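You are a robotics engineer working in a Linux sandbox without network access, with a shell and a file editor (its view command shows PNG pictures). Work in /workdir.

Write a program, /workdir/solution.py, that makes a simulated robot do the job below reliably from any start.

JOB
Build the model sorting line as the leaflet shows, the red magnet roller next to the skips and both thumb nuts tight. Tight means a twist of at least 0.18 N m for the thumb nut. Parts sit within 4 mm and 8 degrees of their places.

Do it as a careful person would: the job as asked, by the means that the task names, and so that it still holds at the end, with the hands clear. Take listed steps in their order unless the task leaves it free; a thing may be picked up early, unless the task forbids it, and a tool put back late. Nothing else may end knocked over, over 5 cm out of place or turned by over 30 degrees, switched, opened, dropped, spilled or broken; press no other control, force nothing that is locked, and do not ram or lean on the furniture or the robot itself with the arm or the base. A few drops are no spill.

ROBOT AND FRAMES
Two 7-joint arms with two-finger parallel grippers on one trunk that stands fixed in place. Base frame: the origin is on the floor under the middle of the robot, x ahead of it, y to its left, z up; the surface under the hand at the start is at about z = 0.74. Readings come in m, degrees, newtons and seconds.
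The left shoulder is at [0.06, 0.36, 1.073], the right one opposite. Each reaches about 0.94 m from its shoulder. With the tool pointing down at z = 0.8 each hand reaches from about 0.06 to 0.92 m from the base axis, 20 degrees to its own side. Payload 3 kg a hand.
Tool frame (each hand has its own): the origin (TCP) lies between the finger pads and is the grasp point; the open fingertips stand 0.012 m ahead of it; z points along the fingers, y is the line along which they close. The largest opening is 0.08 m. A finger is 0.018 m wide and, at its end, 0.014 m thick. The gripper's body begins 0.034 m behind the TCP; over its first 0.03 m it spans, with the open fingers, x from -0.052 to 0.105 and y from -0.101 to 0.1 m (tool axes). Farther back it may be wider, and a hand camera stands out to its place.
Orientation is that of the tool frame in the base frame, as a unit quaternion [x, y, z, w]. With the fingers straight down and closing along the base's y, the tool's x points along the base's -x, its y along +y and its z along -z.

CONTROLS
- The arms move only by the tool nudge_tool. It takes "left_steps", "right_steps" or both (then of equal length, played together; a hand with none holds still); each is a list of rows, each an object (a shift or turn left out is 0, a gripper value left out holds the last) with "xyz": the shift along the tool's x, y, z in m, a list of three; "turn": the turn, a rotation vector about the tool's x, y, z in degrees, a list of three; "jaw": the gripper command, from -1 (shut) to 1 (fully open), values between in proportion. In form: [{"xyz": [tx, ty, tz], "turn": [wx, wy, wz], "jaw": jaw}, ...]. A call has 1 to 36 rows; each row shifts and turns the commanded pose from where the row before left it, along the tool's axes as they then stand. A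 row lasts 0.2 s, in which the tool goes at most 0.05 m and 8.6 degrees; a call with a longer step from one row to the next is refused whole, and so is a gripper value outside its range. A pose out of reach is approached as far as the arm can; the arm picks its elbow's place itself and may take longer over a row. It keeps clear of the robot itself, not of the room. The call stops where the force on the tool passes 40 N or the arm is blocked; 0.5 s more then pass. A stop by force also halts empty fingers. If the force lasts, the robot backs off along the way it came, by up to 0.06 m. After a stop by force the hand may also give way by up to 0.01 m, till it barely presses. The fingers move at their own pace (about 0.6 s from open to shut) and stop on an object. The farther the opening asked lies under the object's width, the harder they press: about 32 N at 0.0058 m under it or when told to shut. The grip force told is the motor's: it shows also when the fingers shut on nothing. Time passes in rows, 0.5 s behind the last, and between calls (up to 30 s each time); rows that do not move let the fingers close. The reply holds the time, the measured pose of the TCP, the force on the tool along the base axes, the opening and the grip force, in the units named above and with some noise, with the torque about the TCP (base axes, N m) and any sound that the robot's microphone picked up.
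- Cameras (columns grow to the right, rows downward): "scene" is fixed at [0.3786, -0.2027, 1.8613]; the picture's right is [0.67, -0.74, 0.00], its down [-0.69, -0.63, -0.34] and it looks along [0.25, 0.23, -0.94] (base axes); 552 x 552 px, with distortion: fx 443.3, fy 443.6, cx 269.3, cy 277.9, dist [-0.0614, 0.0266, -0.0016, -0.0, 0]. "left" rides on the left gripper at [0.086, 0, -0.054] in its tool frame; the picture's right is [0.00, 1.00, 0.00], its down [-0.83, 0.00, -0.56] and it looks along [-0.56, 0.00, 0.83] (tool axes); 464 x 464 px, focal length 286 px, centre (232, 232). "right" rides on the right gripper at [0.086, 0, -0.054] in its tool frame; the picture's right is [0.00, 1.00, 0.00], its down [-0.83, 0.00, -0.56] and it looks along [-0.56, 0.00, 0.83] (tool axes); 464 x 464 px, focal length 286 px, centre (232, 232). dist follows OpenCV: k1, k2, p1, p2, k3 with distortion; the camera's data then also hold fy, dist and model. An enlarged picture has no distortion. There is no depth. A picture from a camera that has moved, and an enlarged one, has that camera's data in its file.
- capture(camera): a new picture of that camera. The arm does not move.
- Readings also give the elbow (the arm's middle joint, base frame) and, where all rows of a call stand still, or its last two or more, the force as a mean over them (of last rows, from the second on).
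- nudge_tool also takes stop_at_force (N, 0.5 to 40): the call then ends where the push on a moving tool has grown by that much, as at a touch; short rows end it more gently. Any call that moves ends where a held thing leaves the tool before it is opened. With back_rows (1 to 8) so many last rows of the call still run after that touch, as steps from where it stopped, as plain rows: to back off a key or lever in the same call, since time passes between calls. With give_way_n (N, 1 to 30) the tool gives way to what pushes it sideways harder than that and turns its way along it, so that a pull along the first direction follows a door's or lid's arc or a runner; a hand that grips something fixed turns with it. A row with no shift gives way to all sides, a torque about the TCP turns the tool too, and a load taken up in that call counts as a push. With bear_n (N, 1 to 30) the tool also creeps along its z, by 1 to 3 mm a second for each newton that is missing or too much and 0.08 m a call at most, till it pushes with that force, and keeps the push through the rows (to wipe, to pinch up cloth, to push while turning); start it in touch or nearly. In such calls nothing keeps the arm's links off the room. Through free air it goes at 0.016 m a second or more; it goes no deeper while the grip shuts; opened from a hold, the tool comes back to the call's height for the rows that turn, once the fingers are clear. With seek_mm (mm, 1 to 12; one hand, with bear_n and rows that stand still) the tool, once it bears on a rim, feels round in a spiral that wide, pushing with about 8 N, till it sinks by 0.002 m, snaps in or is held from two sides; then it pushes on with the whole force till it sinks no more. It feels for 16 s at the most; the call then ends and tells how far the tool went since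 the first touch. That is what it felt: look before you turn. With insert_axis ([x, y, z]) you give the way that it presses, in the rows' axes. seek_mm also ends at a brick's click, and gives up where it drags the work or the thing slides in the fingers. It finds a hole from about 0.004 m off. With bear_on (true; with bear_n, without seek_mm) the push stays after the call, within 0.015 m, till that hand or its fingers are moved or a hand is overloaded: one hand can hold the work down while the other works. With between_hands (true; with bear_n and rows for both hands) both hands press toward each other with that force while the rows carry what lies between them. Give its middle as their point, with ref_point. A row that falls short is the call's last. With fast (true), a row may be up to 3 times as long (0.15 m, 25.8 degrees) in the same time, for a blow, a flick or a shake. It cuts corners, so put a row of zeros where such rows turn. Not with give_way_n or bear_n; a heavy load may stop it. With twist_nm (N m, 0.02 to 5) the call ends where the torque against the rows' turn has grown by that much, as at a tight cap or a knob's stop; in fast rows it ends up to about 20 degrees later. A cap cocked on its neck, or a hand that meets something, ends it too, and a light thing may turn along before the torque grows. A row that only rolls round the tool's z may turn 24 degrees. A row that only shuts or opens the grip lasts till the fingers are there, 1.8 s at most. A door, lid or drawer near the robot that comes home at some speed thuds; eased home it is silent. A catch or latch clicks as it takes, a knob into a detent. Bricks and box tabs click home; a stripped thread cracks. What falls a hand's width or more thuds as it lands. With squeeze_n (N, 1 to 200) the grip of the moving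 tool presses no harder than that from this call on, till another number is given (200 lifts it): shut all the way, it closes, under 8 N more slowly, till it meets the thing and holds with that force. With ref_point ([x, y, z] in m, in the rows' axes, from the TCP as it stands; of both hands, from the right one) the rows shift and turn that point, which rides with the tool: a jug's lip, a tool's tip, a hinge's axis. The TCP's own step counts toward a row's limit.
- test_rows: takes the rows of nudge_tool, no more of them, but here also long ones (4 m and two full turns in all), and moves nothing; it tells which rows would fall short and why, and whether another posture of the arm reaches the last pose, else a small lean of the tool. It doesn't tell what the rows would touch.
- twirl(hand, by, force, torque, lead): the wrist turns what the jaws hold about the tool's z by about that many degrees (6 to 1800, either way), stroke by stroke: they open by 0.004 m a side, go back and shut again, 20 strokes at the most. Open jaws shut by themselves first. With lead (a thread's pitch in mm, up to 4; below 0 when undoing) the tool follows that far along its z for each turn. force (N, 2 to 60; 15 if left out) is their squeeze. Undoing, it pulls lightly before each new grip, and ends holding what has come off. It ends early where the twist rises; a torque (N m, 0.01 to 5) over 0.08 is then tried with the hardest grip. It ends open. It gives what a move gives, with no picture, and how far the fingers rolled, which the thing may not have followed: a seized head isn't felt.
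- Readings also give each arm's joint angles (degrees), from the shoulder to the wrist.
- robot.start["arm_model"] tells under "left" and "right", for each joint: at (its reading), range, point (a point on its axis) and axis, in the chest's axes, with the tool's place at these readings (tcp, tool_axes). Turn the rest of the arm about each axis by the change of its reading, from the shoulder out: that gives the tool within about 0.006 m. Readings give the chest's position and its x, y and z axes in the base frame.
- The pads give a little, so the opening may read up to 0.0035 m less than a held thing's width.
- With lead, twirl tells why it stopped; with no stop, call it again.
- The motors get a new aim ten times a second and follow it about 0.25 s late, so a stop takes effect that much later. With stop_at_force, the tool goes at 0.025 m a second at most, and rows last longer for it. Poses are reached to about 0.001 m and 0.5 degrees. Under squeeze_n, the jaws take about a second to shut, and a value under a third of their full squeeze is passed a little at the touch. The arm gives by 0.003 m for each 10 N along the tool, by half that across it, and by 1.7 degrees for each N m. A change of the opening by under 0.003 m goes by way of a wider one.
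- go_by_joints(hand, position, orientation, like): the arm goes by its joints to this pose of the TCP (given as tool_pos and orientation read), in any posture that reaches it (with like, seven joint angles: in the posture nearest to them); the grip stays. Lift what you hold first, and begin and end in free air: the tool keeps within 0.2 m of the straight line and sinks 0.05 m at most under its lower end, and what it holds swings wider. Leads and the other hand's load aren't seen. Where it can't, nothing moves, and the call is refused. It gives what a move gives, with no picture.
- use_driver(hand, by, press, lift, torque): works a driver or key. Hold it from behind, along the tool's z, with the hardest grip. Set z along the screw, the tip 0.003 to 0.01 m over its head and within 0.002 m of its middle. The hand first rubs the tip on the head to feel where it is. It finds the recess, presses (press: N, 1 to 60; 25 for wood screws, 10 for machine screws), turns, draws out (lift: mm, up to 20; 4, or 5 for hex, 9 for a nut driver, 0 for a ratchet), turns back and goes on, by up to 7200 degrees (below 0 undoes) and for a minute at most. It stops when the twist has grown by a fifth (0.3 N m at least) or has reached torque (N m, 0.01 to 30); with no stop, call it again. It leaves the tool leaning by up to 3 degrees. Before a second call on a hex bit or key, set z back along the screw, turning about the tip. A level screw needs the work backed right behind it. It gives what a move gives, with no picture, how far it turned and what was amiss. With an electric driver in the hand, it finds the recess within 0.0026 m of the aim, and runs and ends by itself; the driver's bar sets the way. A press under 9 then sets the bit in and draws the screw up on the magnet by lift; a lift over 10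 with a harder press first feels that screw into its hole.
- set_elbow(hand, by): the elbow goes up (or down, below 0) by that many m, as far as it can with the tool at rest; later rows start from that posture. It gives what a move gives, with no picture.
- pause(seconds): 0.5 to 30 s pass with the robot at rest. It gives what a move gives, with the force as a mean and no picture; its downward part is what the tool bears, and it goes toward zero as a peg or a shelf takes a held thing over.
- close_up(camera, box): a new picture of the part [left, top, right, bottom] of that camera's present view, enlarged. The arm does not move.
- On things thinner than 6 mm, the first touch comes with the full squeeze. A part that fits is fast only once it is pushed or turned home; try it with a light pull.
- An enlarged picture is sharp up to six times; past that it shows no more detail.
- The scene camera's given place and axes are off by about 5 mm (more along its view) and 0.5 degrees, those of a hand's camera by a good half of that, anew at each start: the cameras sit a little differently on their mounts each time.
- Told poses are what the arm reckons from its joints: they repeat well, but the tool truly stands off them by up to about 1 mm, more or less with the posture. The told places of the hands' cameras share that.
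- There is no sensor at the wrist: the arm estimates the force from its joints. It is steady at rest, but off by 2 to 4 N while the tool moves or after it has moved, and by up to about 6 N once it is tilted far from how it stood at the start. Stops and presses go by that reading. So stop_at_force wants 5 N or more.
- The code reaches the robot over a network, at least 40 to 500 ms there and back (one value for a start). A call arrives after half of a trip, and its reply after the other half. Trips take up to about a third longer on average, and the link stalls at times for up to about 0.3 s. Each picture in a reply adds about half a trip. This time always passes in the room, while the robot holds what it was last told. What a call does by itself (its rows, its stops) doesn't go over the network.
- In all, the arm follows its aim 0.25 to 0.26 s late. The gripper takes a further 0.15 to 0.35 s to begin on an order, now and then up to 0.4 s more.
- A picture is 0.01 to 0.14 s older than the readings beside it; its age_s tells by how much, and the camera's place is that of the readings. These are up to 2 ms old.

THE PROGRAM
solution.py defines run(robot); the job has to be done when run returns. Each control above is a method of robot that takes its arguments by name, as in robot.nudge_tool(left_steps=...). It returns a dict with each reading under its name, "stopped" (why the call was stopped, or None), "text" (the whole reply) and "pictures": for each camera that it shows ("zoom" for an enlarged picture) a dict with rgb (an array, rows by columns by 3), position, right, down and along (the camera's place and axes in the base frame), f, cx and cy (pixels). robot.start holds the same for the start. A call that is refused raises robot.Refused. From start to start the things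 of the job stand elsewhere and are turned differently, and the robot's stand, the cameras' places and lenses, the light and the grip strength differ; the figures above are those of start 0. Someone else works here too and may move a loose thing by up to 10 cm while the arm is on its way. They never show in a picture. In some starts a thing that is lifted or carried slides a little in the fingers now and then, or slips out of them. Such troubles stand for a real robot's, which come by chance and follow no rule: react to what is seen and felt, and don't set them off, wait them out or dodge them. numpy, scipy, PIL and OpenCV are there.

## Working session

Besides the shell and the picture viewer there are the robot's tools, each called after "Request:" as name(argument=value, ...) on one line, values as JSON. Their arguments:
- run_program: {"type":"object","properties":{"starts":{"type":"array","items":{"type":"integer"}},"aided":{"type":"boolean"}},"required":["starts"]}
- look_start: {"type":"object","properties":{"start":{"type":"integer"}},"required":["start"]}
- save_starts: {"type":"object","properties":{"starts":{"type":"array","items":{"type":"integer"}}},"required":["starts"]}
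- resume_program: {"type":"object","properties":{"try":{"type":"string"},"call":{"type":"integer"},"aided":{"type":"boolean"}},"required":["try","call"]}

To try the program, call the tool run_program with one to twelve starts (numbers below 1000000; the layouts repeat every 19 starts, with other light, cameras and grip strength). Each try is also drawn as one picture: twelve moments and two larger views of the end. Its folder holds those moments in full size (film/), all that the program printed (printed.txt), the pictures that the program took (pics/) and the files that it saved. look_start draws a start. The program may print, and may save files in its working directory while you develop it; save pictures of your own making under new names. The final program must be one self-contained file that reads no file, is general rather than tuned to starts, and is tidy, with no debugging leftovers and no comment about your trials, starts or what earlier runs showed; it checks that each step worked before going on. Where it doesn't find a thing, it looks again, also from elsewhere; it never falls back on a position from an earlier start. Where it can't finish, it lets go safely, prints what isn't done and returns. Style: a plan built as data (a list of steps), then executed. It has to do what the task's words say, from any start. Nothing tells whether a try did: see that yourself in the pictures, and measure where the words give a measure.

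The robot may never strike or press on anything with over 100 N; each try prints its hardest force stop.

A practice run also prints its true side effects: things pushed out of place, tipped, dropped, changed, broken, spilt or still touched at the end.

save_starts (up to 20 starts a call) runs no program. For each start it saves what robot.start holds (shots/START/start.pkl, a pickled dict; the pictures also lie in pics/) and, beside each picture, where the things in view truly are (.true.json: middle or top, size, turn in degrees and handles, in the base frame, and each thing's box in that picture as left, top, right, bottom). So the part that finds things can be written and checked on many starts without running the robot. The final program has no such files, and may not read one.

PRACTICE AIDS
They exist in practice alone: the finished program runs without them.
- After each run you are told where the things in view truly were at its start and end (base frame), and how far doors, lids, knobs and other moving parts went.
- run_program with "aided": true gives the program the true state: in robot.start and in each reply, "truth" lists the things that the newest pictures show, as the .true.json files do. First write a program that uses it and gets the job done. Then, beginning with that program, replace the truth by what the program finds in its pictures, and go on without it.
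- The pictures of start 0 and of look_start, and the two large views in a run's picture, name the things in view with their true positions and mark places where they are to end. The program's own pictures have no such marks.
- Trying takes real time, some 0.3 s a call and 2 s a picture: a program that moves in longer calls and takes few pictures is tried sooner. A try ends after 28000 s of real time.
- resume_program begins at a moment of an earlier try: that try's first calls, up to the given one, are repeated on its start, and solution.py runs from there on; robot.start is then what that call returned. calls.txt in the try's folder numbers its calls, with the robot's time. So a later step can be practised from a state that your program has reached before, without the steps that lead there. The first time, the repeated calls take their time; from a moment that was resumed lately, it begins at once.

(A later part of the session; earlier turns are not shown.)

View /workdir/work/b.png

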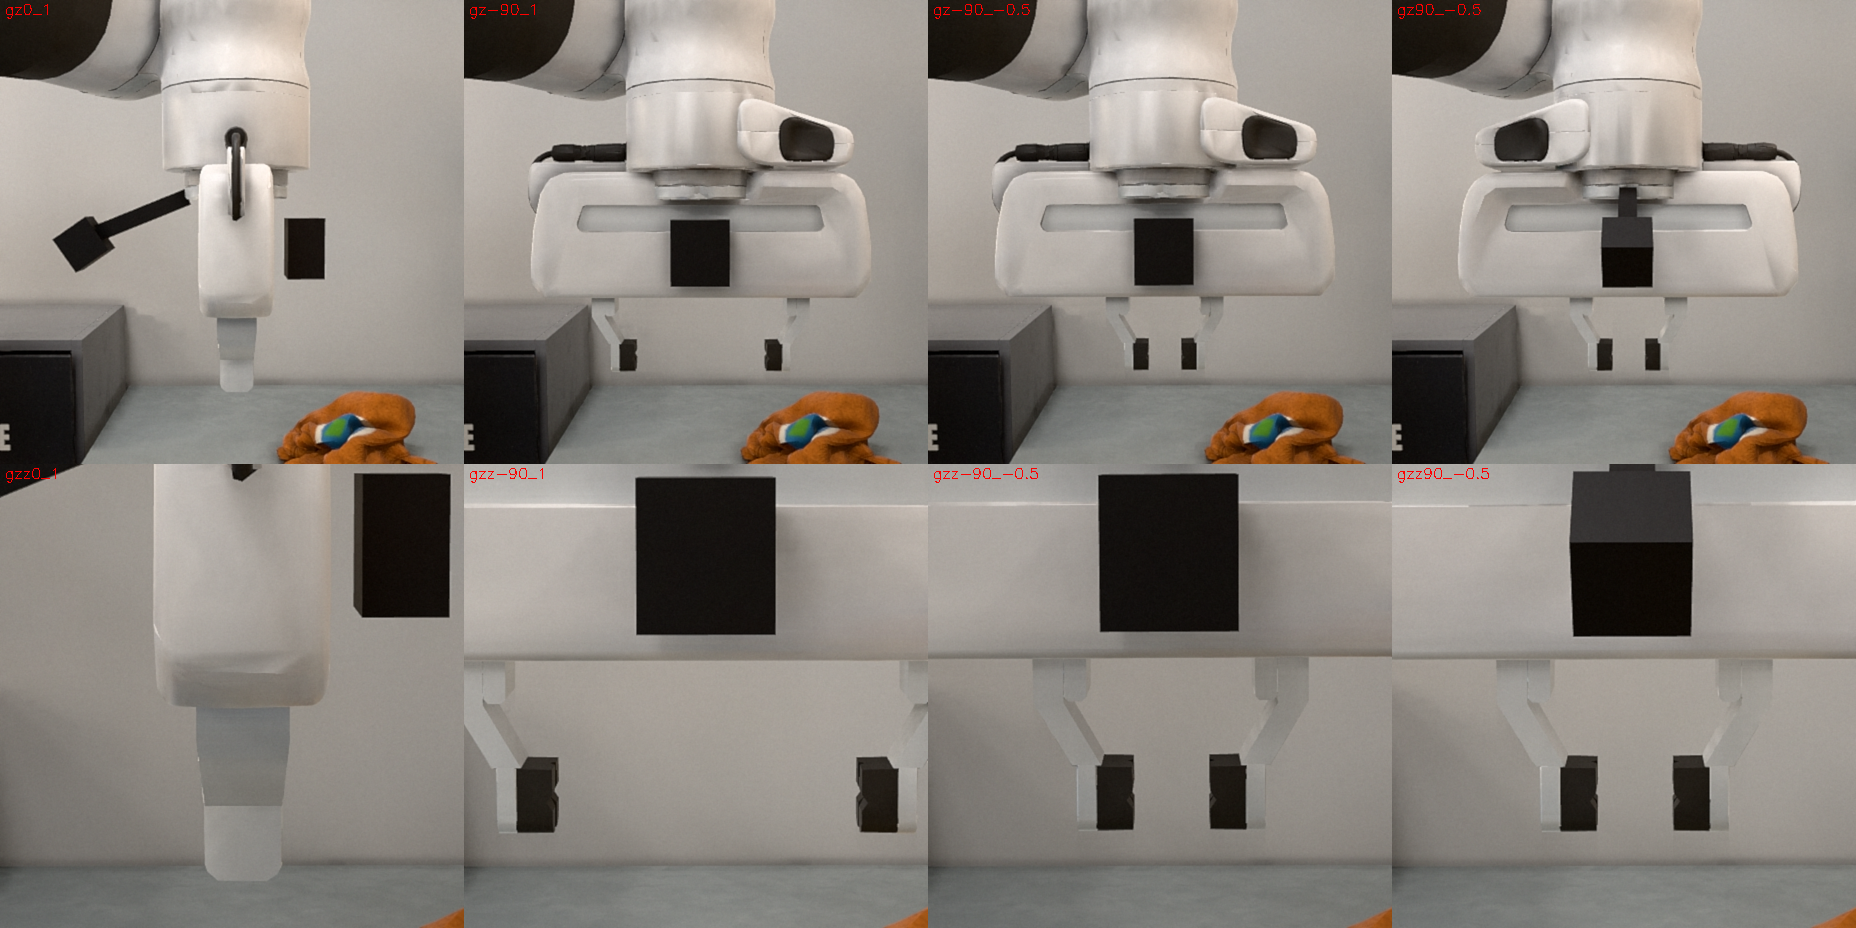

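```bash
cd /workdir && cat > dev/m0.py <<'E'
import pickle,numpy as np,cv2
from scipy.spatial.transform import Rotation as Rot
np.set_printoptions(precision=4,suppress=True,linewidth=200)
def load(path): return pickle.load(open(path+'.pkl','rb'))
def ray(p,u,v,rot=True):
    if rot: u,v=463-u,463-v
    return p['along']+p['right']*(u+0.5-p['cx'])/p['f']+p['down']*(v+0.5-p['cy'])/p['f']
def hit(p,u,v,axis,val,T=None,rot=True):
    o=p['position']; d=ray(p,u,v,rot)
    if T is not None: o=T[1].T@(o-T[0]); d=T[1].T@d
    return o+d*(val-o[axis])/d[axis]
def tri(obs,T=None):
    A=np.zeros((3,3));b=np.zeros(3)
    for p,u,v in obs:
        d=ray(p,u,v);d/=np.linalg.norm(d);M=np.eye(3)-np.outer(d,d);A+=M;b+=M@p['position']
    return np.linalg.solve(A,b)
def tool(p,h):
    r=p['reply']; return np.array(r[h+'_tool_pos']),Rot.from_quat(r[h+'_orientation']).as_matrix()
E
python3 - <<'E'
import sys; sys.path.insert(0,'/workdir/dev')
from m0 import *
D='/workdir/runs/005_start1/'
p=load(D+'gz0_1');T=tool(p,'left')
for n,u,v,y in [('cam tip',53,240,.0),('cam bottom',77,271,0),('cam top',91,216,0),('cam inner',115,248,0),('stalk end',188,196,0),('stalk low',104,235,0),('box',289,219,0.017),('box',325,279,0.017),('body',198,300,.1),('body',272,300,.1),('body bot',236,317,.09),('flange',163,165,0),('flange',310,165,0),('flange top',163,90,0),('link6',160,20,0),('cable',236,128,0.045)]:
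    print(n,hit(p,u,v,1,-y,T)*1e3)
p=load(D+'gzz0_1');T=tool(p,'left')
for n,u,v,y in [('tip',204,410,.054),('tip',282,410,.054),('tipend',243,416,.054),('knee',243,342,.054),('fing',197,280,.066),('fing',289,280,.066)]:
    print(n,hit(p,u,v,1,-y,T)*1e3)
p=load(D+'gzz-90_-0.5');T=tool(p,'left')
for n,u,v,x in [('pad in',205,366,-.009),('pad in',282,366,-.009),('out',151,364,-.009),('out',338,364,-.009),('knee',150,302,-.009),('knee',338,302,-.009),('padtop',205,302,-.009),('upper',106,223,-.01),('upper',381,223,-.01),('upper in',153,223,-.01),('upper in',326,223,-.01),('palm',240,193,-.015),('box',171,167,-.052),('box',310,167,-.052),('box',171,11,-.052)]:
    print(n,hit(p,u,v,0,x,T)*1e3)
p=load(D+'gz90_-0.5');T=tool(p,'left')
for n,u,v,x in [('body',67,270,0),('body',406,270,0),('bodytop',100,172,0.01),('cable',407,175,0),('cabletop',350,145,0),('cam',209,247,.105),('cam',262,247,.105),('stalk',228,200,.05),('stalk',245,200,.05),('lug',84,150,0.0),('lugtop',180,98,0.0)]:
    print(n,hit(p,u,v,0,x,T)*1e3)
p=load(D+'b1_1')
E
```

```text
cam tip [106.9572   0.     -63.858 ]
cam bottom [ 92.9382   0.     -45.0338]
cam top [ 83.7068   0.     -78.2343]
cam inner [ 69.6406   0.     -58.9297]
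stalk end [ 25.2421   0.     -90.0528]
stalk low [ 76.1244   0.     -66.7955]
box [-34.0789 -17.     -76.3704]
box [-55.2579 -17.     -41.458 ]
body [  14.7399 -100.      -40.1646]
body [ -19.5616 -100.      -40.0688]
body bot [ -2.911 -90.    -30.595]
flange [  40.0178    0.     -108.4925]
flange [ -47.8692    0.     -108.2984]
flange top [  39.4745    0.     -152.3706]
link6 [  40.7345    0.     -192.5175]
cable [  -3.3798  -45.     -124.9464]
tip [  5.7157 -54.      13.89  ]
tip [-12.1844 -54.      13.9471]
tipend [ -3.2307 -54.      15.3246]
knee [ -3.2665 -54.      -1.945 ]
fing [  6.9043 -66.     -18.4807]
fing [-13.3514 -66.     -18.4212]
pad in [-9.     -6.4627 14.7265]
pad in [-9.     13.3615 14.8104]
out [ -9.     -20.3649  14.1434]
out [-9.     27.7735 14.3473]
knee [ -9.     -20.4534  -2.0468]
knee [-9.     27.76   -1.8344]
padtop [-9.     -6.3434 -1.9846]
upper [-10.     -31.3899 -22.6938]
upper [-10.      38.6265 -22.3705]
upper in [-10.     -19.4162 -22.6385]
upper in [-10.      24.6314 -22.4351]
palm [-15.       2.7949 -30.8549]
box [-52.     -12.7669 -41.5088]
box [-52.      18.8776 -41.3579]
box [-52.     -12.4419 -76.9033]
body [  0.      99.312  -45.4944]
body [   0.     -106.5964  -45.0781]
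bodytop [  10.       76.0179 -103.8893]
cable [   0.     -105.9521 -102.1718]
cabletop [   0.      -71.6018 -119.9851]
cam [105.       8.6215 -64.8946]
cam [105.     -15.4159 -64.8425]
stalk [ 50.       0.6366 -86.8464]
stalk [ 50.      -8.3666 -86.8242]
lug [   0.       87.2763 -117.4817]
lugtop [   0.       29.5584 -147.77  ]
```

```bash
cd /workdir && python3 - <<'E'
import sys; sys.path.insert(0,'/workdir/dev')
from m0 import *
D='/workdir/runs/004_start1/'
B=np.array([0.6,0.083,0])
# triangulate from top and oblique views
t2,t0,o2,o0,t1,o1=[load(D+n) for n in ['base_top2','base_top0','base_obl2','base_obl0','base_top1','base_obl1']]
print('corner',tri([(t2,104,44),(o2,161,621-464)])-B, tri([(t2,73,432),(o2,54,908-464)])-B, tri([(t0,1300-928,43),(o0,1235-928,619-464)])-B)
print('stud',tri([(t1,592-464,413),(o1,606-464,647-464)])-B, tri([(t1,628-464,387),(o1,628-464,866-464)])-B, tri([(t1,633-464,85),(o1,640-464,641-464)])-B)
z=0.762
for n,p,u,v in [('c',t2,104,44),('c',t2,73,432),('c',t0,1300-928,43),('c',t0,1326-928,433),('sq',t2,120,190),('sq',t2,198,273),('slot',t2,249,130),('slot',t2,248,153),('slot',t2,239,313),('slot',t2,238,337),('slot',t0,1115-928,128),('slot',t0,1123-928,336),('pk',t0,1162-928,70),('pk',t0,1293-928,216),('pk',t0,1170-928,246),('pk',t0,1306-928,402)]:
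    print(n,(hit(p,u,v,2,z)-B)*1e3)
# shelf
def sray(s,u,v):
    p=pickle.load(open(f'/workdir/shots/{s}/start.pkl','rb'))['pictures']['scene']
    K=np.array([[p['f'],0,p['cx']],[0,p['fy'],p['cy']],[0,0,1]])
    x,y=cv2.undistortPoints(np.array([[[u,v]]],float),K,p['dist'])[0,0]
    return p['position'],p['along']+x*p['right']+y*p['down']
for s,b,pts in [(0,(0.6,0.033),[(160,0),(552,305)]),(1,(0.6,0.083),[(0,104),(552,0)]),(6,(0.6,-0.067),[(20,163),(200,0)]),(17,(0.65,-0.067),[(530,213),(200,10)]),(12,(0.6,0.082),[(185,0),(552,150)])]:
    for u,v in pts:
        o,d=sray(s,u,v)
        print(s,[np.round(o+d*(z-o[2])/d[2]-[*b,0],3)[:2].tolist() for z in (1.1,1.15,1.2,1.25,1.3)])
E
```

```text
corner [0.0702 0.1511 0.7614] [-0.0717  0.1501  0.7628] [ 0.0703 -0.1554  0.7626]
stud [-0.0559  0.023   0.8682] [-0.0562  0.0228  0.7626] [0.0533 0.0227 0.7647]
c [ 70.0671 150.5925 762.    ]
c [-71.7366 150.3846 762.    ]
c [  70.4398 -156.1779  762.    ]
c [ -71.564  -155.6626  762.    ]
sq [ 14.4033 140.3172 762.    ]
sq [-15.8134 109.7163 762.    ]
slot [ 37.1395  93.9898 762.    ]
slot [ 28.4483  93.905  762.    ]
slot [-30.0446  94.0703 762.    ]
slot [-38.5315  93.9688 762.    ]
slot [ 37.4346 -85.3748 762.    ]
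slot [-38.4457 -85.6089 762.    ]
pk [  59.7194 -103.7631  762.    ]
pk [   4.9423 -149.1831  762.    ]
pk [  -6.2198 -103.8286  762.    ]
pk [ -61.0204 -149.3754  762.    ]
0 [[0.334, 0.632], [0.298, 0.575], [0.261, 0.518], [0.225, 0.461], [0.188, 0.404]]
0 [[0.292, -0.466], [0.258, -0.451], [0.225, -0.436], [0.191, -0.421], [0.157, -0.405]]
1 [[0.33, 0.427], [0.294, 0.407], [0.258, 0.386], [0.222, 0.366], [0.186, 0.346]]
1 [[0.318, -0.483], [0.283, -0.443], [0.247, -0.403], [0.212, -0.363], [0.177, -0.323]]
6 [[0.406, 0.227], [0.358, 0.255], [0.31, 0.284], [0.262, 0.313], [0.213, 0.342]]
6 [[0.429, -0.31], [0.38, -0.248], [0.33, -0.187], [0.28, -0.125], [0.231, -0.064]]
17 [[0.511, -0.454], [0.448, -0.489], [0.385, -0.523], [0.321, -0.557], [0.258, -0.591]]
17 [[0.529, 1.021], [0.465, 0.914], [0.401, 0.806], [0.337, 0.698], [0.273, 0.59]]
12 [[0.517, 0.551], [0.457, 0.502], [0.396, 0.453], [0.336, 0.404], [0.276, 0.355]]
12 [[0.473, -0.378], [0.416, -0.365], [0.359, -0.352], [0.301, -0.339], [0.244, -0.326]]
```

```bash
cd /workdir && python3 - <<'E'
import pickle,json,numpy as np,cv2
np.set_printoptions(precision=2,suppress=True,linewidth=200)
def proj(p,P):
    d=np.array(P)-p['position'];z=d@p['along'];return int(p['cx']+p['f']*(d@p['right'])/z),int(p['cy']+p['f']*(d@p['down'])/z)
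def col(p,P):
    u,v=proj(p,P)
    if not(2<u<461 and 2<v<461): return '      -      '
    c=np.median(p['rgb'][v-1:v+2,u-1:u+2].reshape(-1,3),0)
    return '%3d,%3d,%3d  '%tuple(c)
print('   table        wood         base         blue         red          black  |   table   wood  base  nut yellow green chute pillar')
for s in range(19):
    d=pickle.load(open(f'shots/{s}/start.pkl','rb'))
    L=[]
    for c in ['scene','left','right']: L+=json.load(open(f'shots/{s}/pics/000_{c}.true.json'))['things']
    g=lambda n:np.array([a for a in L if a['name']==n][0]['centre'])
    m=g('magnet roller');b=np.array([m[0]-0.025,m[1]-0.332,0])
    l,r=d['pictures']['left'],d['pictures']['right']
    print('%2d'%s,col(l,b+[-0.15,0.3,0.74]),col(l,b+[-0.05,0.22,0.748]),col(l,b+[0,0.09,0.762]),col(l,b+[0.118,0.29,0.785]),col(l,m+[0,0,0.01]),col(l,m+[0,-0.04,0.01]),'|',col(r,b+[-0.15,-0.15,0.74]),col(r,b+[0.12,-0.17,0.748]),col(r,b+[0,-0.08,0.762]),col(r,g('yellow skip')),col(r,g('green skip')),col(r,g('feed chute')+[0,0,.02]),col(r,b+[0.165,-0.293,0.80]))
E
python3 -c "
import pickle,cv2,numpy as np
ims=[]
for s in range(19):
    d=pickle.load(open(f'/workdir/shots/{s}/start.pkl','rb'))
    im=d['pictures']['right']['rgb'][::-1,::-1,::-1].copy()
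    im=im[60:380]
    cv2.putText(im,str(s),(10,30),0,1,(0,0,255),2)
    ims.append(im)
ims.append(np.zeros_like(ims[0]))
cv2.imwrite('/workdir/work/a.png',np.vstack([np.hstack(ims[i:i+4]) for i in range(0,20,4)]))
"
```

```text
   table        wood         base         blue         red          black  |   table   wood  base  nut yellow green chute pillar
 0 176,186,189   215,186,140    99,109,119    21, 52,116   193, 35, 28    30, 28, 32   | 115,122,123   163,138, 96    58, 63, 70    97, 76,  1    14, 59,  6    15, 12,  8     6,  6,  7  
 1 151,153,151   204,172,124    90, 97,102    23, 56,117   183, 35, 25    29, 25, 26   | 159,158,151   201,165,112    91, 95,100   120, 91,  4   135, 53,  0   224,109,  6   204,188,165  
 2 174,170,169   215,177,131    97, 99,104    17, 41, 94   175, 30, 21    52, 38, 25   | 158,156,154   190,159,114    77, 79, 84   170,131, 17    34, 70, 18   165, 80,  2   155,140,124  
 3 194,199,195   238,208,158   118,127,132    28, 54,111   218, 48, 38    41, 40, 39   | 168,172,167    41, 77,  8    97,104,108   119, 94,  7     3, 49,  0   161, 78,  3   160,149,128  
 4 138,138,133   169,140, 97    65, 71, 74    15, 48,102   153, 22, 14    19, 16, 16   |       -       129,106, 65    62, 68, 69    87, 66,  4    28, 50, 17   144, 67,  0   118,108, 93  
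 5 179,191,196   207,189,149    94,106,114    24, 53,114   187, 40, 33    35, 35, 40   | 180,185,183   208,174,121    90, 96,103   147,116, 22    43, 85, 38   247,127, 35   192,180,163  
 6 161,169,169   197,172,127    85, 93, 98    19, 51,108   144, 21, 12    15, 13, 13   |       -       177,148,103    88, 90, 94   131, 99,  9    48, 77, 32   191, 91,  6   191,180,163  
 7 208,205,191   239,201,141   125,128,123    31, 53,103   223, 61, 46    52, 46, 41   | 160,157,145   189,150, 95    95, 97, 93   131, 97, 21    38, 77, 18   226,112, 34    17, 14,  9  
 8 177,185,185   227,203,158   106,114,123    23, 51,114   188, 37, 28    30, 26, 25   | 157,159,151   187,156,105    89, 94, 98   120, 91,  1    82, 55,  0   213,106, 17     6,  1,  0  
 9 185,191,191   220,193,143   105,114,120    26, 56,116   209, 42, 33    40, 39, 37   |       -             -             -       215,169, 28         -       105,106,103   135,138,139  
10 192,193,184   235,200,146   113,118,117    33, 64,124   211, 47, 34    47, 43, 37   | 177,180,176   218,183,125   106,110,113   119, 89,  4    33, 75, 16   220,112, 20    32, 29, 21  
11 141,144,142   191,163,123    81, 87, 91    15, 41, 92   157, 22, 14    24, 21, 21   | 186,182,173   216,172,113   102,102,104   132, 97,  5    37, 78, 20   241,116, 17    16, 14, 13  
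12 135,135,127   181,151,107    87, 90, 90    15, 36, 79   146, 23, 11    22, 16, 13   |       -             -             -       173,137, 17         -             -       149,137,116  
13 184,189,193   217,186,142         -        24, 54,120   183, 30, 26    26, 23, 29   | 154,162,167   171,143,101    63, 72, 83   122, 97, 13    16, 60, 10   221,113,  5   107, 99, 90  
14 155,165,162   202,177,125    88, 96, 99    16, 45,102   157, 28, 15    28, 23, 20   | 119,120,113   169,142, 95    57, 60, 60   101, 77,  1    28, 67, 13   193, 97, 11    17, 13,  5  
15 154,155,153   219,186,141   109,114,119    20, 49,108   175, 26, 17    25, 21, 21   |       -             -             -        93, 70,  0         -        11, 10, 10   123,116,105  
16 171,177,174   217,186,130    97,107,109    17, 53,108   178, 29, 15    24, 23, 23   | 136,138,130   162,137, 92    59, 65, 67   112, 83,  0    38,101, 27     5,  5,  4     9, 10,  7  
17 177,189,191   208,186,142   105,115,123    23, 55,118   169, 27, 22    26, 29, 30   |       -        22, 72, 12         -        12, 16, 19    48,114, 40         -        45, 44, 38  
18 164,167,164   193,164,119    83, 88, 91    18, 48,101   169, 29, 17    26, 20, 20   |       -       155,121, 75    75, 73, 71   127, 93, 18    16, 43,  1   199, 92,  2   146,126,101  
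```

View /workdir/work/a.png

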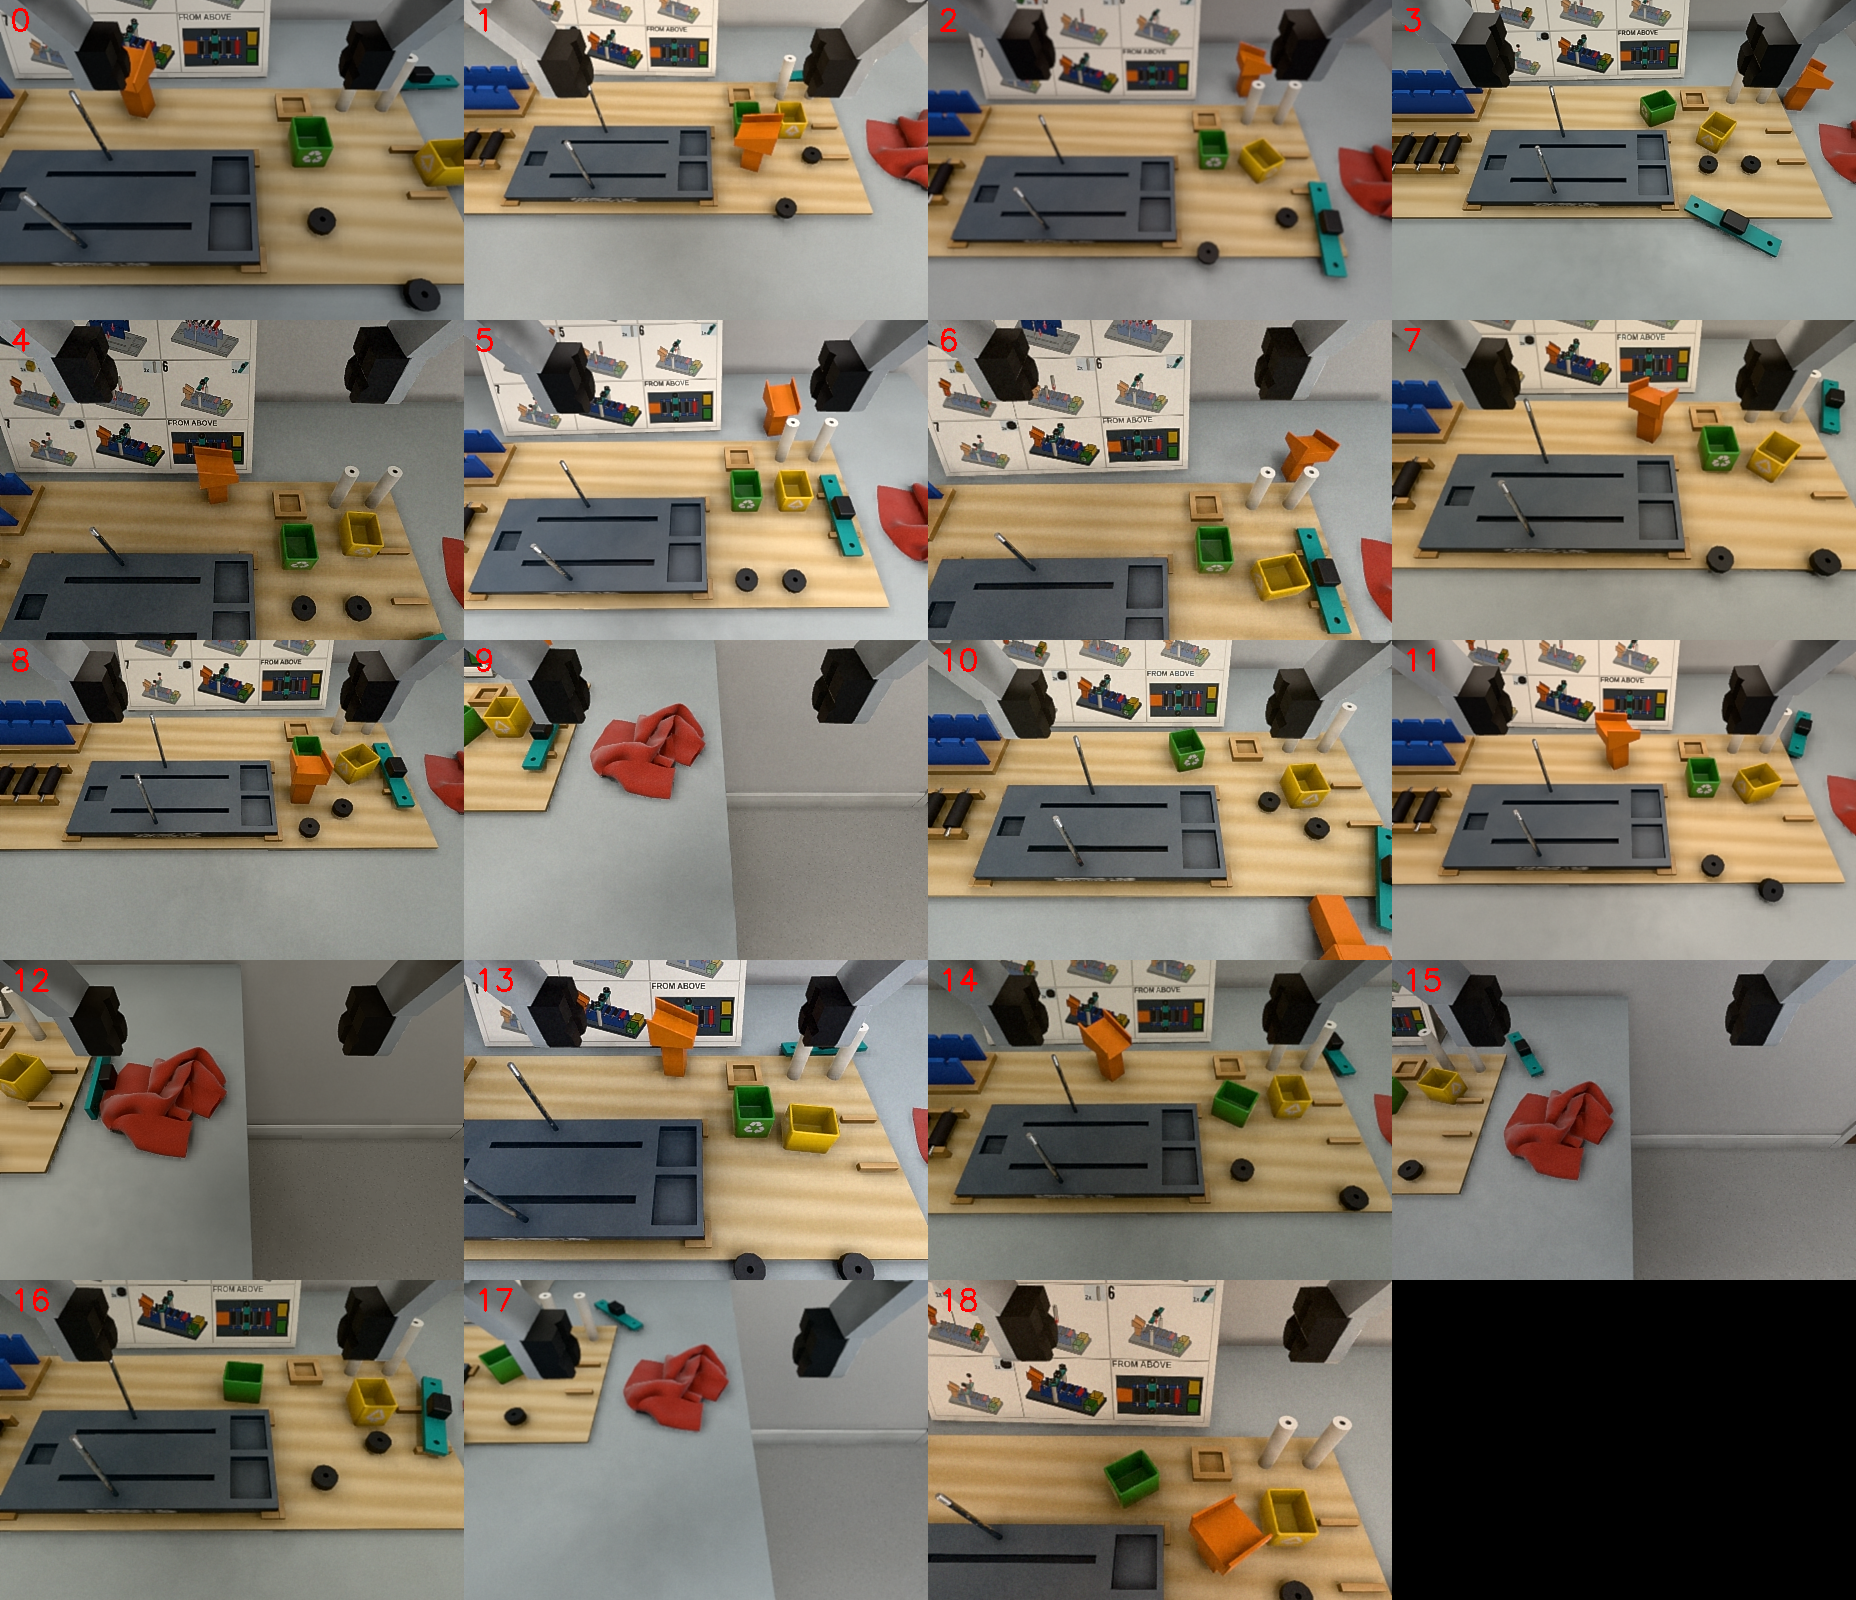

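```bash
mkdir -p /workdir/src && cd /workdir/src && cat > 10_geometry.py <<'E'
# ---------------------------------------------------------------------------
# Geometry
# ---------------------------------------------------------------------------

MM = 0.001
X, Y, Z = np.eye(3)


def pose(position=(0, 0, 0), rotation=None):
    """A rigid motion as a 4 x 4 matrix."""
    result = np.eye(4)
    result[:3, 3] = position
    if rotation is not None:
        result[:3, :3] = rotation
    return result


def shift(x=0.0, y=0.0, z=0.0):
    """A translation given in mm."""
    return pose(np.array([x, y, z]) * MM)


def turn(axis, degrees):
    return pose(rotation=Rotation.from_rotvec(unit(axis) * np.radians(degrees)).as_matrix())


def inverse(motion):
    return pose(-motion[:3, :3].T @ motion[:3, 3], motion[:3, :3].T)


def moved(motion, points):
    return np.asarray(points) @ motion[:3, :3].T + motion[:3, 3]


def from_twist(twist):
    return pose(twist[:3], Rotation.from_rotvec(twist[3:]).as_matrix())


def to_twist(motion):
    return np.r_[motion[:3, 3], Rotation.from_matrix(motion[:3, :3]).as_rotvec()]


def unit(vectors):
    vectors = np.asarray(vectors, float)
    return vectors / np.maximum(np.linalg.norm(vectors, axis=-1, keepdims=True), 1e-12)


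def angle_between(a, b):
    return float(np.degrees(np.arccos(np.clip(unit(a) @ unit(b), -1, 1))))


def gap(a, b):
    """Distance (m) and turn (degrees) between two poses."""
    twist = to_twist(inverse(a) @ b)
    return float(np.linalg.norm(twist[:3])), float(np.degrees(np.linalg.norm(twist[3:])))


def turned_about(motion, rotation, centre=None):
    """The pose after a base-frame rotation about a point, by default its own origin."""
    centre = motion[:3, 3] if centre is None else centre
    return pose(centre) @ rotation @ pose(-centre) @ motion


def aligning(a, b):
    """The smallest rotation that takes direction a to direction b."""
    axis = np.cross(a, b)
    if np.linalg.norm(axis) < 1e-9:
        axis = np.cross(a, X if abs(unit(a)[0]) < 0.9 else Y)
    return turn(axis, angle_between(a, b))


def spread(mm, degrees):
    """Standard deviations of a pose: shifts along and turns about its own three axes."""
    return np.r_[np.broadcast_to(mm, 3) * MM, np.radians(np.broadcast_to(degrees, 3))]


class Solid:
    """A convex piece of a thing, made from corner points given in mm."""

    def __init__(self, corners, paint=None):
        corners = np.asarray(corners, float) * MM
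        hull = ConvexHull(corners)
        self.paint = paint
        self.corners = corners[hull.vertices]
        self.planes = hull.equations[np.unique(hull.equations.round(5), axis=0, return_index=True)[1]]
        self.triangles = corners[hull.simplices]
        self.edges = []
        for face, neighbours in enumerate(hull.neighbors):
            for opposite, other in enumerate(neighbours):
                normals = hull.equations[[face, other], :3]
                if other > face and normals[0] @ normals[1] < 0.99999:
                    self.edges.append((*corners[np.delete(hull.simplices[face], opposite)], *normals))

    def distance(self, points):
        """How far the points lie outside (a lower bound); negative inside."""
        return (points @ self.planes[:, :3].T + self.planes[:, 3]).max(axis=-1)

    def blocks(self, eye, points):
        """Which of the straight lines from the eye to the points pass through the solid."""
        near = self.planes[:, :3] @ eye + self.planes[:, 3]
        far = points @ self.planes[:, :3].T + self.planes[:, 3]
        with np.errstate(divide="ignore", invalid="ignore"):
            crossing = near / (near - far)
        enter = np.where(near > 0, np.where(far < 0, crossing, 2), 0).max(axis=1)
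        leave = np.where((near <= 0) & (far > 0), crossing, 1).min(axis=1)
        return enter < leave

    def skin(self, spacing):
        """Points that cover the surface."""
        patches = []
        for triangle in self.triangles:
            sides = np.linalg.norm(triangle - np.roll(triangle, 1, axis=0), axis=1)
            a, b, apex = np.roll(triangle, 1 - sides.argmin(), axis=0)
            for level in np.linspace(0, 1, int(sides.max() / spacing) + 2):
                across = np.linspace(0, 1, int(sides.min() * level / spacing) + 2)[:, None]
                patches.append(apex + level * (a + across * (b - a) - apex))
        return thinned(np.vstack([self.corners] + patches), spacing * 0.7)


def thinned(points, spacing):
    return points[np.unique(np.round(points / spacing).astype(int), axis=0, return_index=True)[1]]


def box(xs, ys, zs, paint=None, radius=0.0):
    """A box between the given limits, its edges rounded by the radius."""
    ball = unit([d for d in itertools.product((0, 0.4, 1), repeat=3) if max(d) == 1]) if radius else np.zeros((1, 3))
    corners = []
    for sides in itertools.product((0, 1), repeat=3):
        outward = np.array(sides) * 2 - 1
        corner = np.array([sorted(limits)[side] for limits, side in zip((xs, ys, zs), sides)])
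        corners.append(corner + (ball - 1) * outward * radius)
    return Solid(np.vstack(corners), paint)


def extruded(outline, axis, limits, paint=None):
    """A convex outline in the two other axes, drawn out along one axis."""
    return Solid([np.insert(np.array(point, float), axis, limit) for point in outline for limit in limits], paint)


def circle(radius, centre=(0, 0), sides=32):
    angles = np.arange(sides) * 2 * np.pi / sides
    return np.c_[np.cos(angles), np.sin(angles)] * radius + centre


def rectangle(xs, ys):
    return np.array([(xs[0], ys[0]), (xs[1], ys[0]), (xs[1], ys[1]), (xs[0], ys[1])], float)


def lathed(profile, axis=2, centre=(0, 0), paint=None, sides=32):
    """A convex body of revolution from (radius, height) pairs."""
    return Solid([np.insert(point, axis, height) for radius, height in profile
                  for point in circle(radius, centre, sides)], paint)


class Shape:
    """A thing's solids, and sample points on the edges that a camera can find.

    Outline samples lie between two faces of a painted solid. Rim samples lie round an
    opening (outline, height, facing up or down) whose inside looks darker than its face.
    """

    def __init__(self, solids, openings=(), spacing=1.5 * MM):
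        self.solids = solids
        self.corners = np.vstack([solid.corners for solid in solids])
        self.centre = (self.corners.min(axis=0) + self.corners.max(axis=0)) / 2
        self.radius = np.linalg.norm(self.corners - self.centre, axis=1).max()
        edges = [(*edge, solid.paint) for solid in solids if solid.paint for edge in solid.edges]
        for outline, height, facing in openings:
            points = np.c_[outline, np.full(len(outline), height)] * MM
            for a, b in zip(points, np.roll(points, -1, axis=0)):
                edges.append((a, b, Z * facing, unit(np.cross(b - a, Z)), "rim"))
        rows, paints = [], []
        for a, b, first, second, paint in edges:
            length = np.linalg.norm(b - a)
            count = max(1, round(length / spacing))
            for fraction in (np.arange(count) + 0.5) / count:
                rows.append(np.r_[a + fraction * (b - a), (b - a) / length, first, second, length / count])
                paints.append(paint)
        rows = np.array(rows).reshape(-1, 13)
        self.points, self.tangents, self.first, self.second = np.split(rows[:, :12], 4, axis=1)
        self.lengths, self.paints = rows[:, 12], np.array(paints)

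    @functools.cached_property
    def skin(self):
        return np.vstack([solid.skin(3 * MM) for solid in self.solids])

    def distance(self, points):
        return np.min([solid.distance(points) for solid in self.solids], axis=0)

    def blocks(self, eye, points, paint=None):
        hit = np.zeros(len(points), bool)
        rays = points - eye
        along = np.clip((self.centre - eye) @ rays.T / (rays * rays).sum(axis=1), 0, 1)
        close = np.linalg.norm(eye + along[:, None] * rays - self.centre, axis=1) < self.radius
        if close.any():
            for solid in self.solids:
                if paint is None or solid.paint == paint:
                    hit[close] |= solid.blocks(eye, points[close])
        return hit


E
cat > 30_vision.py <<'E'
# ---------------------------------------------------------------------------
# Vision
# ---------------------------------------------------------------------------

def ramp(values, zero, one):
    return np.clip((values - zero) / (one - zero), 0, 1)


def paint_score(rgb, paint):
    """How well each colour (0 to 255) matches a paint, from 0 to 1."""
    hue, saturation, value = np.moveaxis(cv2.cvtColor(rgb.astype(np.float32), cv2.COLOR_RGB2HSV), -1, 0)
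    if paint == "black":
        return ramp(value, 75, 45) * ramp(value * saturation, 32, 18)
    if paint == "slate":
        return ramp(value, 165, 130) * ramp(rgb[..., 0] - rgb[..., 2], 22, 10) * ramp(value * saturation, 50, 35)
    if paint == "white":
        return ramp(value, 70, 110) * ramp(saturation, 0.42, 0.28) * ramp(rgb[..., 0] - rgb[..., 2], -8, 4)
    if paint == "wood":
        return ramp(abs(hue - 37), 16, 10) * ramp(saturation, 0.18, 0.26) * ramp(saturation, 0.75, 0.65)
    middle, width, least = HUES[paint]
    off_hue = abs((hue - middle + 180) % 360 - 180)
    return ramp(off_hue, width + 5, width) * ramp(saturation, least - 0.12, least) * ramp(value * saturation, 12, 24)


class View:
    """A picture from a hand camera, and where the tool stood when it was taken."""

    def __init__(self, picture, arm):
        self.rgb = np.asarray(picture["rgb"])
        self.smooth = cv2.GaussianBlur(self.rgb.astype(np.float32), (0, 0), 0.8)
        self.size = np.array(self.rgb.shape[1::-1])
        self.focal = float(picture["f"])
        self.middle = np.array([picture["cx"], picture["cy"]], float) - 0.5
        self.arm, self.tool, self.opening = arm, arm.tool, arm.opening
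        self.masks = {}

    @property
    def camera(self):
        return self.tool @ self.arm.mount

    def project(self, points):
        """Pixels and depths of base-frame points."""
        local = moved(inverse(self.camera), points)
        depth = np.maximum(local[..., 2], 1e-3)
        return local[..., :2] / depth[..., None] * self.focal + self.middle, depth

    def shows(self, pixels, margin=0):
        return np.all((pixels >= margin) & (pixels <= self.size - 1 - margin), axis=-1)

    def on_level(self, pixels, height):
        """Where the rays through the pixels meet a level plane."""
        pixels = np.atleast_2d(pixels)
        rays = np.c_[(pixels - self.middle) / self.focal, np.ones(len(pixels))] @ self.camera[:3, :3].T
        eye = self.camera[:3, 3]
        return eye + rays * ((height - eye[2]) / np.minimum(rays[:, 2:], -0.05))

    def mask(self, paint):
        if paint not in self.masks:
            self.masks[paint] = (paint_score(self.smooth, paint) > 0.5) & ~self.covered
        return self.masks[paint]

    @functools.cached_property
    def covered(self):
        """The pixels taken up by the hand's own fingers."""
        image = sum(self.draw(FINGER, place) for place in finger_places(self.tool, self.opening))
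        return cv2.dilate(image, np.ones((5, 5), np.uint8)) > 0

    def draw(self, shape, place, paints=None):
        """The silhouette of a shape, or of its solids with the given paints."""
        image = np.zeros(self.rgb.shape[:2], np.uint8)
        for solid in shape.solids:
            if paints is None or solid.paint in paints:
                pixels = np.clip(self.project(moved(place, solid.corners))[0], -4000, 4000)
                cv2.fillConvexPoly(image, cv2.convexHull(np.round(pixels * 16).astype(np.int32)), 1, shift=4)
        return image


class Edges:
    """The edge samples of a shape that one view should show, and where it does show them."""

    def __init__(self, shape, place, view, others=()):
        self.view = view
        eye = moved(inverse(place), view.camera[:3, 3])
        sight = unit(shape.points - eye)
        facing = [(normals * sight).sum(axis=1) for normals in (shape.first, shape.second)]
        rim = shape.paints == "rim"
        pixels, depth = view.project(moved(place, shape.points))
        chosen = np.where(rim, facing[0] < -0.2, facing[0] * facing[1] < 0) & view.shows(pixels, 3)
        chosen = np.flatnonzero(chosen & (depth > 0.03))
        points, sight, rim, paints = shape.points[chosen], sight[chosen], rim[chosen], shape.paints[chosen]
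        outward = np.cross(shape.tangents[chosen], sight)
        foreshortening = np.linalg.norm(outward, axis=1)
        hint = shape.second[chosen] + shape.first[chosen] * ~rim[:, None]
        outward = unit(outward) * np.sign((outward * hint).sum(axis=1))[:, None]
        margin = outward * (2.5 * depth[chosen] / view.focal)[:, None]
        keep = ~shape.blocks(eye, points + (outward * 0.05 - sight) * MM + shape.first[chosen] * rim[:, None] * 0.1 * MM)
        for paint in set(paints) - {"rim"}:
            keep &= ~((paints == paint) & shape.blocks(eye, points + margin + sight * 0.3, paint))
        fingers = [(FINGER, finger) for finger in finger_places(view.tool, view.opening)]
        for other, other_place in [*others, *fingers]:
            into = inverse(other_place) @ place
            for side in (margin, -margin):
                keep &= ~other.blocks(moved(into, eye), moved(into, points + side - sight * MM))
        self.points, self.outward, self.paints = points[keep], outward[keep], paints[keep]
        self.lengths = (shape.lengths[chosen] * foreshortening)[keep]

    def search(self, place, reach):
        """Looks across each sample, up to reach (m) to either side, for the matching change of colour."""
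        view = self.view
        pixels, depth = view.project(moved(place, self.points))
        self.normals = unit(view.project(moved(place, self.points + self.outward * 0.1 * MM))[0] - pixels)
        self.pixel_size = depth / view.focal
        limit = np.clip(reach / self.pixel_size, 2.5, 70)
        offsets = np.arange(-int(limit.max()) - 4, int(limit.max()) + 5)
        across = pixels[:, None] + self.normals[:, None] * offsets[:, None]
        sideways = self.normals[:, None, ::-1] * [1, -1]
        colours = sum(cv2.remap(view.smooth, (across + sideways * step).astype(np.float32), None, cv2.INTER_LINEAR,
                                borderMode=cv2.BORDER_REPLICATE) for step in (-1.5, 0, 1.5)) / 3
        slope = np.linalg.norm(np.gradient(colours, axis=1), axis=2)
        inside, outside = np.roll(colours, 3, axis=1), np.roll(colours, -3, axis=1)
        brighter = np.log((outside.mean(axis=2) + 12) / (inside.mean(axis=2) + 12))
        match = np.ones_like(slope)
        for paint in set(self.paints):
            rows = self.paints == paint
            if paint == "rim":
                match[rows] = ramp(brighter[rows], 0.05, 0.3)
            elif paint == "black":
                match[rows] = paint_score(inside[rows], paint) * ramp(brighter[rows], 0.1, 0.45)
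            elif paint in HUES:
                match[rows] = paint_score(inside[rows], paint) * (1 - paint_score(outside[rows], paint))
            elif paint != "steel":
                match[rows] = paint_score(inside[rows], paint)
        peak = (slope >= np.roll(slope, 1, axis=1)) & (slope > np.roll(slope, -1, axis=1))
        strength = peak * match * ramp(slope, 1.5, 4) * slope / (slope + 8) * view.shows(across, 1)
        nearness = np.maximum(0, 1 - 0.6 * (offsets / limit[:, None]) ** 2) * (abs(offsets) <= limit[:, None])
        best = np.clip((strength * nearness).argmax(axis=1), 1, len(offsets) - 2)
        rows = np.arange(len(best))
        before, top, after = (slope[rows, best + step] for step in (-1, 0, 1))
        fine = np.clip(0.5 * (before - after) / np.minimum(before - 2 * top + after, -1e-6), -0.5, 0.5)
        self.found = pixels + self.normals * (offsets[best] + fine)[:, None]
        self.trust = ramp((strength * (nearness > 0))[rows, best], 0.05, 0.35)

    def misses(self, place):
        """How far (m) the found edges lie outside the shape's edges."""
        pixels = self.view.project(moved(place, self.points))[0]
        return ((self.found - pixels) * self.normals).sum(axis=1) * self.pixel_size


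class Fit(NamedTuple):
    place: np.ndarray
    support: float  # share of the expected edges that were found in place
    length: float  # how much edge that is, in m
    information: np.ndarray


def fit_shape(shape, place, views, doubt, others=(), reaches=(4, 2, 1, 0.5), prior=None):
    """Moves a shape until its edges lie on the edges in the views.

    The result is drawn toward the prior (by default the starting place) as far as doubt
    says; others are (shape, place) pairs that may hide parts of it.
    """
    prior = place if prior is None else prior
    information, sets = np.zeros((6, 6)), []
    for reach in np.array(reaches) * MM:
        sets = [edges for edges in (Edges(shape, place, view, others) for view in views) if len(edges.points)]
        for edges in sets:
            edges.search(place, reach)
        for tolerance in reach * np.array([0.8, 0.5, 0.3, 0.3]):
            information, pull = np.zeros((6, 6)), np.zeros(6)
            for edges in sets:
                misses = edges.misses(place)
                noise = np.hypot(0.4 * edges.pixel_size, 0.1 * MM)
                weights = edges.trust * edges.lengths / (8 * MM) / noise ** 2
                weights /= (1 + (misses / np.maximum(tolerance, 2 * noise)) ** 2) ** 2
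                slopes = np.c_[edges.outward, np.cross(edges.points, edges.outward)]
                information += slopes.T @ (slopes * weights[:, None])
                pull += slopes.T @ (misses * weights)
            pull -= to_twist(inverse(prior) @ place) / doubt ** 2
            place = place @ from_twist(np.linalg.solve(information + np.diag(doubt ** -2.0), pull))
    expected = sum(edges.lengths.sum() for edges in sets)
    length = sum(edges.lengths[(edges.trust > 0.3) & (abs(edges.misses(place)) < edges.pixel_size + 0.25 * MM)].sum()
                 for edges in sets)
    return Fit(place, length / max(expected, 1e-6), length, information)


E
cat > 00_head.py <<'E'
"""Builds the model sorting line.

Each part is found by fitting its shape to the hand cameras' pictures, taken with a grasp that
suits both where it lies and where it goes, measured again in the fingers, and set into its
place under a force limit. The order of work is the leaflet's, listed in PLAN.
"""

import functools
import itertools
from typing import NamedTuple

import cv2
import numpy as np
from scipy.optimize import least_squares
from scipy.spatial import ConvexHull, cKDTree
from scipy.spatial.transform import Rotation

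E
cat > 20_shapes.py <<'E'
# ---------------------------------------------------------------------------
# The kit and the gripper (sizes in mm)
# ---------------------------------------------------------------------------

HUES = {  # middle hue, half width, least saturation
    "blue": (222, 18, 0.42), "teal": (178, 17, 0.5), "green": (112, 32, 0.36),
    "yellow": (47, 8, 0.78), "orange": (25, 8, 0.76), "red": (2, 11, 0.6),
}

FINGER = Shape([
    box((-9, 9), (0, 14), (-5, 12)),
    Solid([(x, y, z) for half, ys, z in ((9.5, (8, 14), -4), (10.5, (13, 25.5), -25), (10.5, (13, 25.5), -35))
           for x in (-half, half) for y in ys]),
])
HAND = Shape([
    box((-20, 20), (-103, 103), (-108, -34)),
    box((-52, -20), (-17, 17), (-81, -43)),
    extruded([(110, -67), (95, -46), (72, -61), (87, -82)], 1, (-13, 13)),
    extruded([(20, -102), (20, -90), (80, -66), (84, -76)], 1, (-5, 5)),
    lathed([(46, -105), (46, -210)], sides=12),
    box((-45, 45), (-105, 92), (-152, -105)),
])


def finger_places(tool, opening):
    return [tool @ turn(Z, side) @ pose(Y * opening / 2) for side in (0, 180)]


SLOT_X, SLOT_Y, STUD_X, STUD_Y, STUD_TOP = 34, 5, 56, 23, 109
BASE = Shape(
    [box((-72, 72), (-155, 155), (-14, 0), "slate")]
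    + [lathed([(3, 0), (3, STUD_TOP - 1), (2, STUD_TOP)], centre=(side * STUD_X, STUD_Y), paint="steel", sides=16)
       for side in (-1, 1)],
    [(rectangle((side * SLOT_X - 4.5, side * SLOT_X + 4.5), (SLOT_Y - 90.5, SLOT_Y + 90.5)), 0, 1) for side in (-1, 1)]
    + [(rectangle((side * 33 - 28, side * 33 + 28), (-149, -103)), 0, 1) for side in (-1, 1)]
    + [(rectangle((-15, 15), (111, 141)), 0, 1)],
    spacing=2.5 * MM)

E
cd /workdir && cat > dev/dv.py <<'E'
"""offline helpers"""
import glob,pickle,sys,os
import numpy as np,cv2
np.set_printoptions(precision=3,suppress=True,linewidth=200)
_src=''.join(open(f).read() for f in sorted(glob.glob('/workdir/src/[0-9]*.py')))
open('/workdir/work/sol_mod.py','w').write(_src)
sys.path.insert(0,'/workdir/work')
from sol_mod import *
import sol_mod as S
_a=np.radians(34.22)
NOM=pose((0.086,0,-0.0537),np.array([[0,1,0],[-np.cos(_a),0,-np.sin(_a)],[-np.sin(_a),0,np.cos(_a)]]).T)
class FakeArm:
    def __init__(s): s.mount=NOM.copy(); s.tool=np.eye(4); s.opening=0.08
def told(p): return pose(p['position'],np.array([unit(p['right']),unit(p['down']),unit(p['along'])]).T)
def loadview(path,arm,h='right'):
    p=pickle.load(open(path+'.pkl','rb')); r=p.get('reply',{})
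    if h+'_tool_pos' in r:
        arm.tool=pose(r[h+'_tool_pos'],Rotation.from_quat(r[h+'_orientation']).as_matrix()); arm.opening=r[h+'_opening']
    else: arm.tool=told(p)@inverse(NOM)
    return View(p,arm)
def overlay(view,items,scale=1,reach=0.7,others=()):
    im=cv2.resize(view.rgb[:,:,::-1],None,fx=scale,fy=scale,interpolation=cv2.INTER_CUBIC)
    for shape,place in items:
        e=Edges(shape,place,view,others)
        if not len(e.points): continue
        e.search(place,reach*MM); m=e.misses(place)
        px=view.project(moved(place,e.points))[0]
        for (u,v),t,mm,ps in zip(px,e.trust,m,e.pixel_size):
            c=(0,255,0) if t>0.3 and abs(mm)<ps+0.25*MM else ((0,0,255) if t<=0.3 else (255,0,255))
            cv2.circle(im,(int(round(((u+.5)*scale-.5)*4)),int(round(((v+.5)*scale-.5)*4))),4,c,-1,shift=2)
    return im[::-1,::-1].copy()
def montage(ims,cols,out='/workdir/work/a.png'):
    ims=list(ims)
    while len(ims)%cols: ims.append(np.zeros_like(ims[0]))
    cv2.imwrite(out,np.vstack([np.hstack(ims[i:i+cols]) for i in range(0,len(ims),cols)]))
def tw(T):
    t=to_twist(T); return np.r_[t[:3]*1e3,np.degrees(t[3:])].round(2)
E
python3 - <<'E'
import sys; sys.path.insert(0,'/workdir/dev')
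from dv import *
import time
arm=FakeArm(); D='/workdir/runs/005_start1/'
B=pose((0.6,0.083,0.762)); ims=[]
for k in range(5):
    vs=[loadview(D+f'b{k}_{j}',arm) for j in range(3)]
    t=time.time()
    f=fit_shape(BASE,B,vs,spread(10,2),reaches=(8,4,2,1,0.5))
    v=loadview(D+f'b{k}',arm)
    f2=fit_shape(BASE,B,[v],spread(10,2),reaches=(8,4,2,1,0.5))
    print(k,tw(inverse(B)@f.place),round(f.support,2),tw(inverse(f.place)@f2.place),round(f2.support,2),time.time()-t)
    if k in(1,2): ims+=[overlay(v,[(BASE,f.place)]) for v in vs[::-1]]
montage(ims,3)
E
```

```text
0 [ 2.2   0.04 -3.88 -0.4  -0.46 -0.23] 0.9 [ 0.15 -0.02 -0.48  0.13 -0.24  0.02] 0.89 0.36131954193115234
1 [-0.47 -0.79 -3.81 -0.56 -0.28 -0.28] 0.84 [-0.1   0.14  0.1  -0.11  0.1   0.02] 0.94 0.23777174949645996
2 [-0.61  0.41 -0.82 -0.12  0.55 -0.15] 0.92 [ 0.36 -0.11 -0.5  -0.03 -0.07 -0.01] 0.87 0.20080041885375977
3 [-0.09 -0.61 -4.54 -0.44 -0.06 -0.41] 0.86 [-0.03  0.23 -0.13 -0.13 -0.02  0.02] 0.92 0.275554895401001
4 [-0.99  1.78 -3.79 -0.17  0.25 -0.2 ] 0.89 [-0.01 -0.99 -0.01  0.3  -0.33 -0.02] 0.89 0.28041720390319824
```

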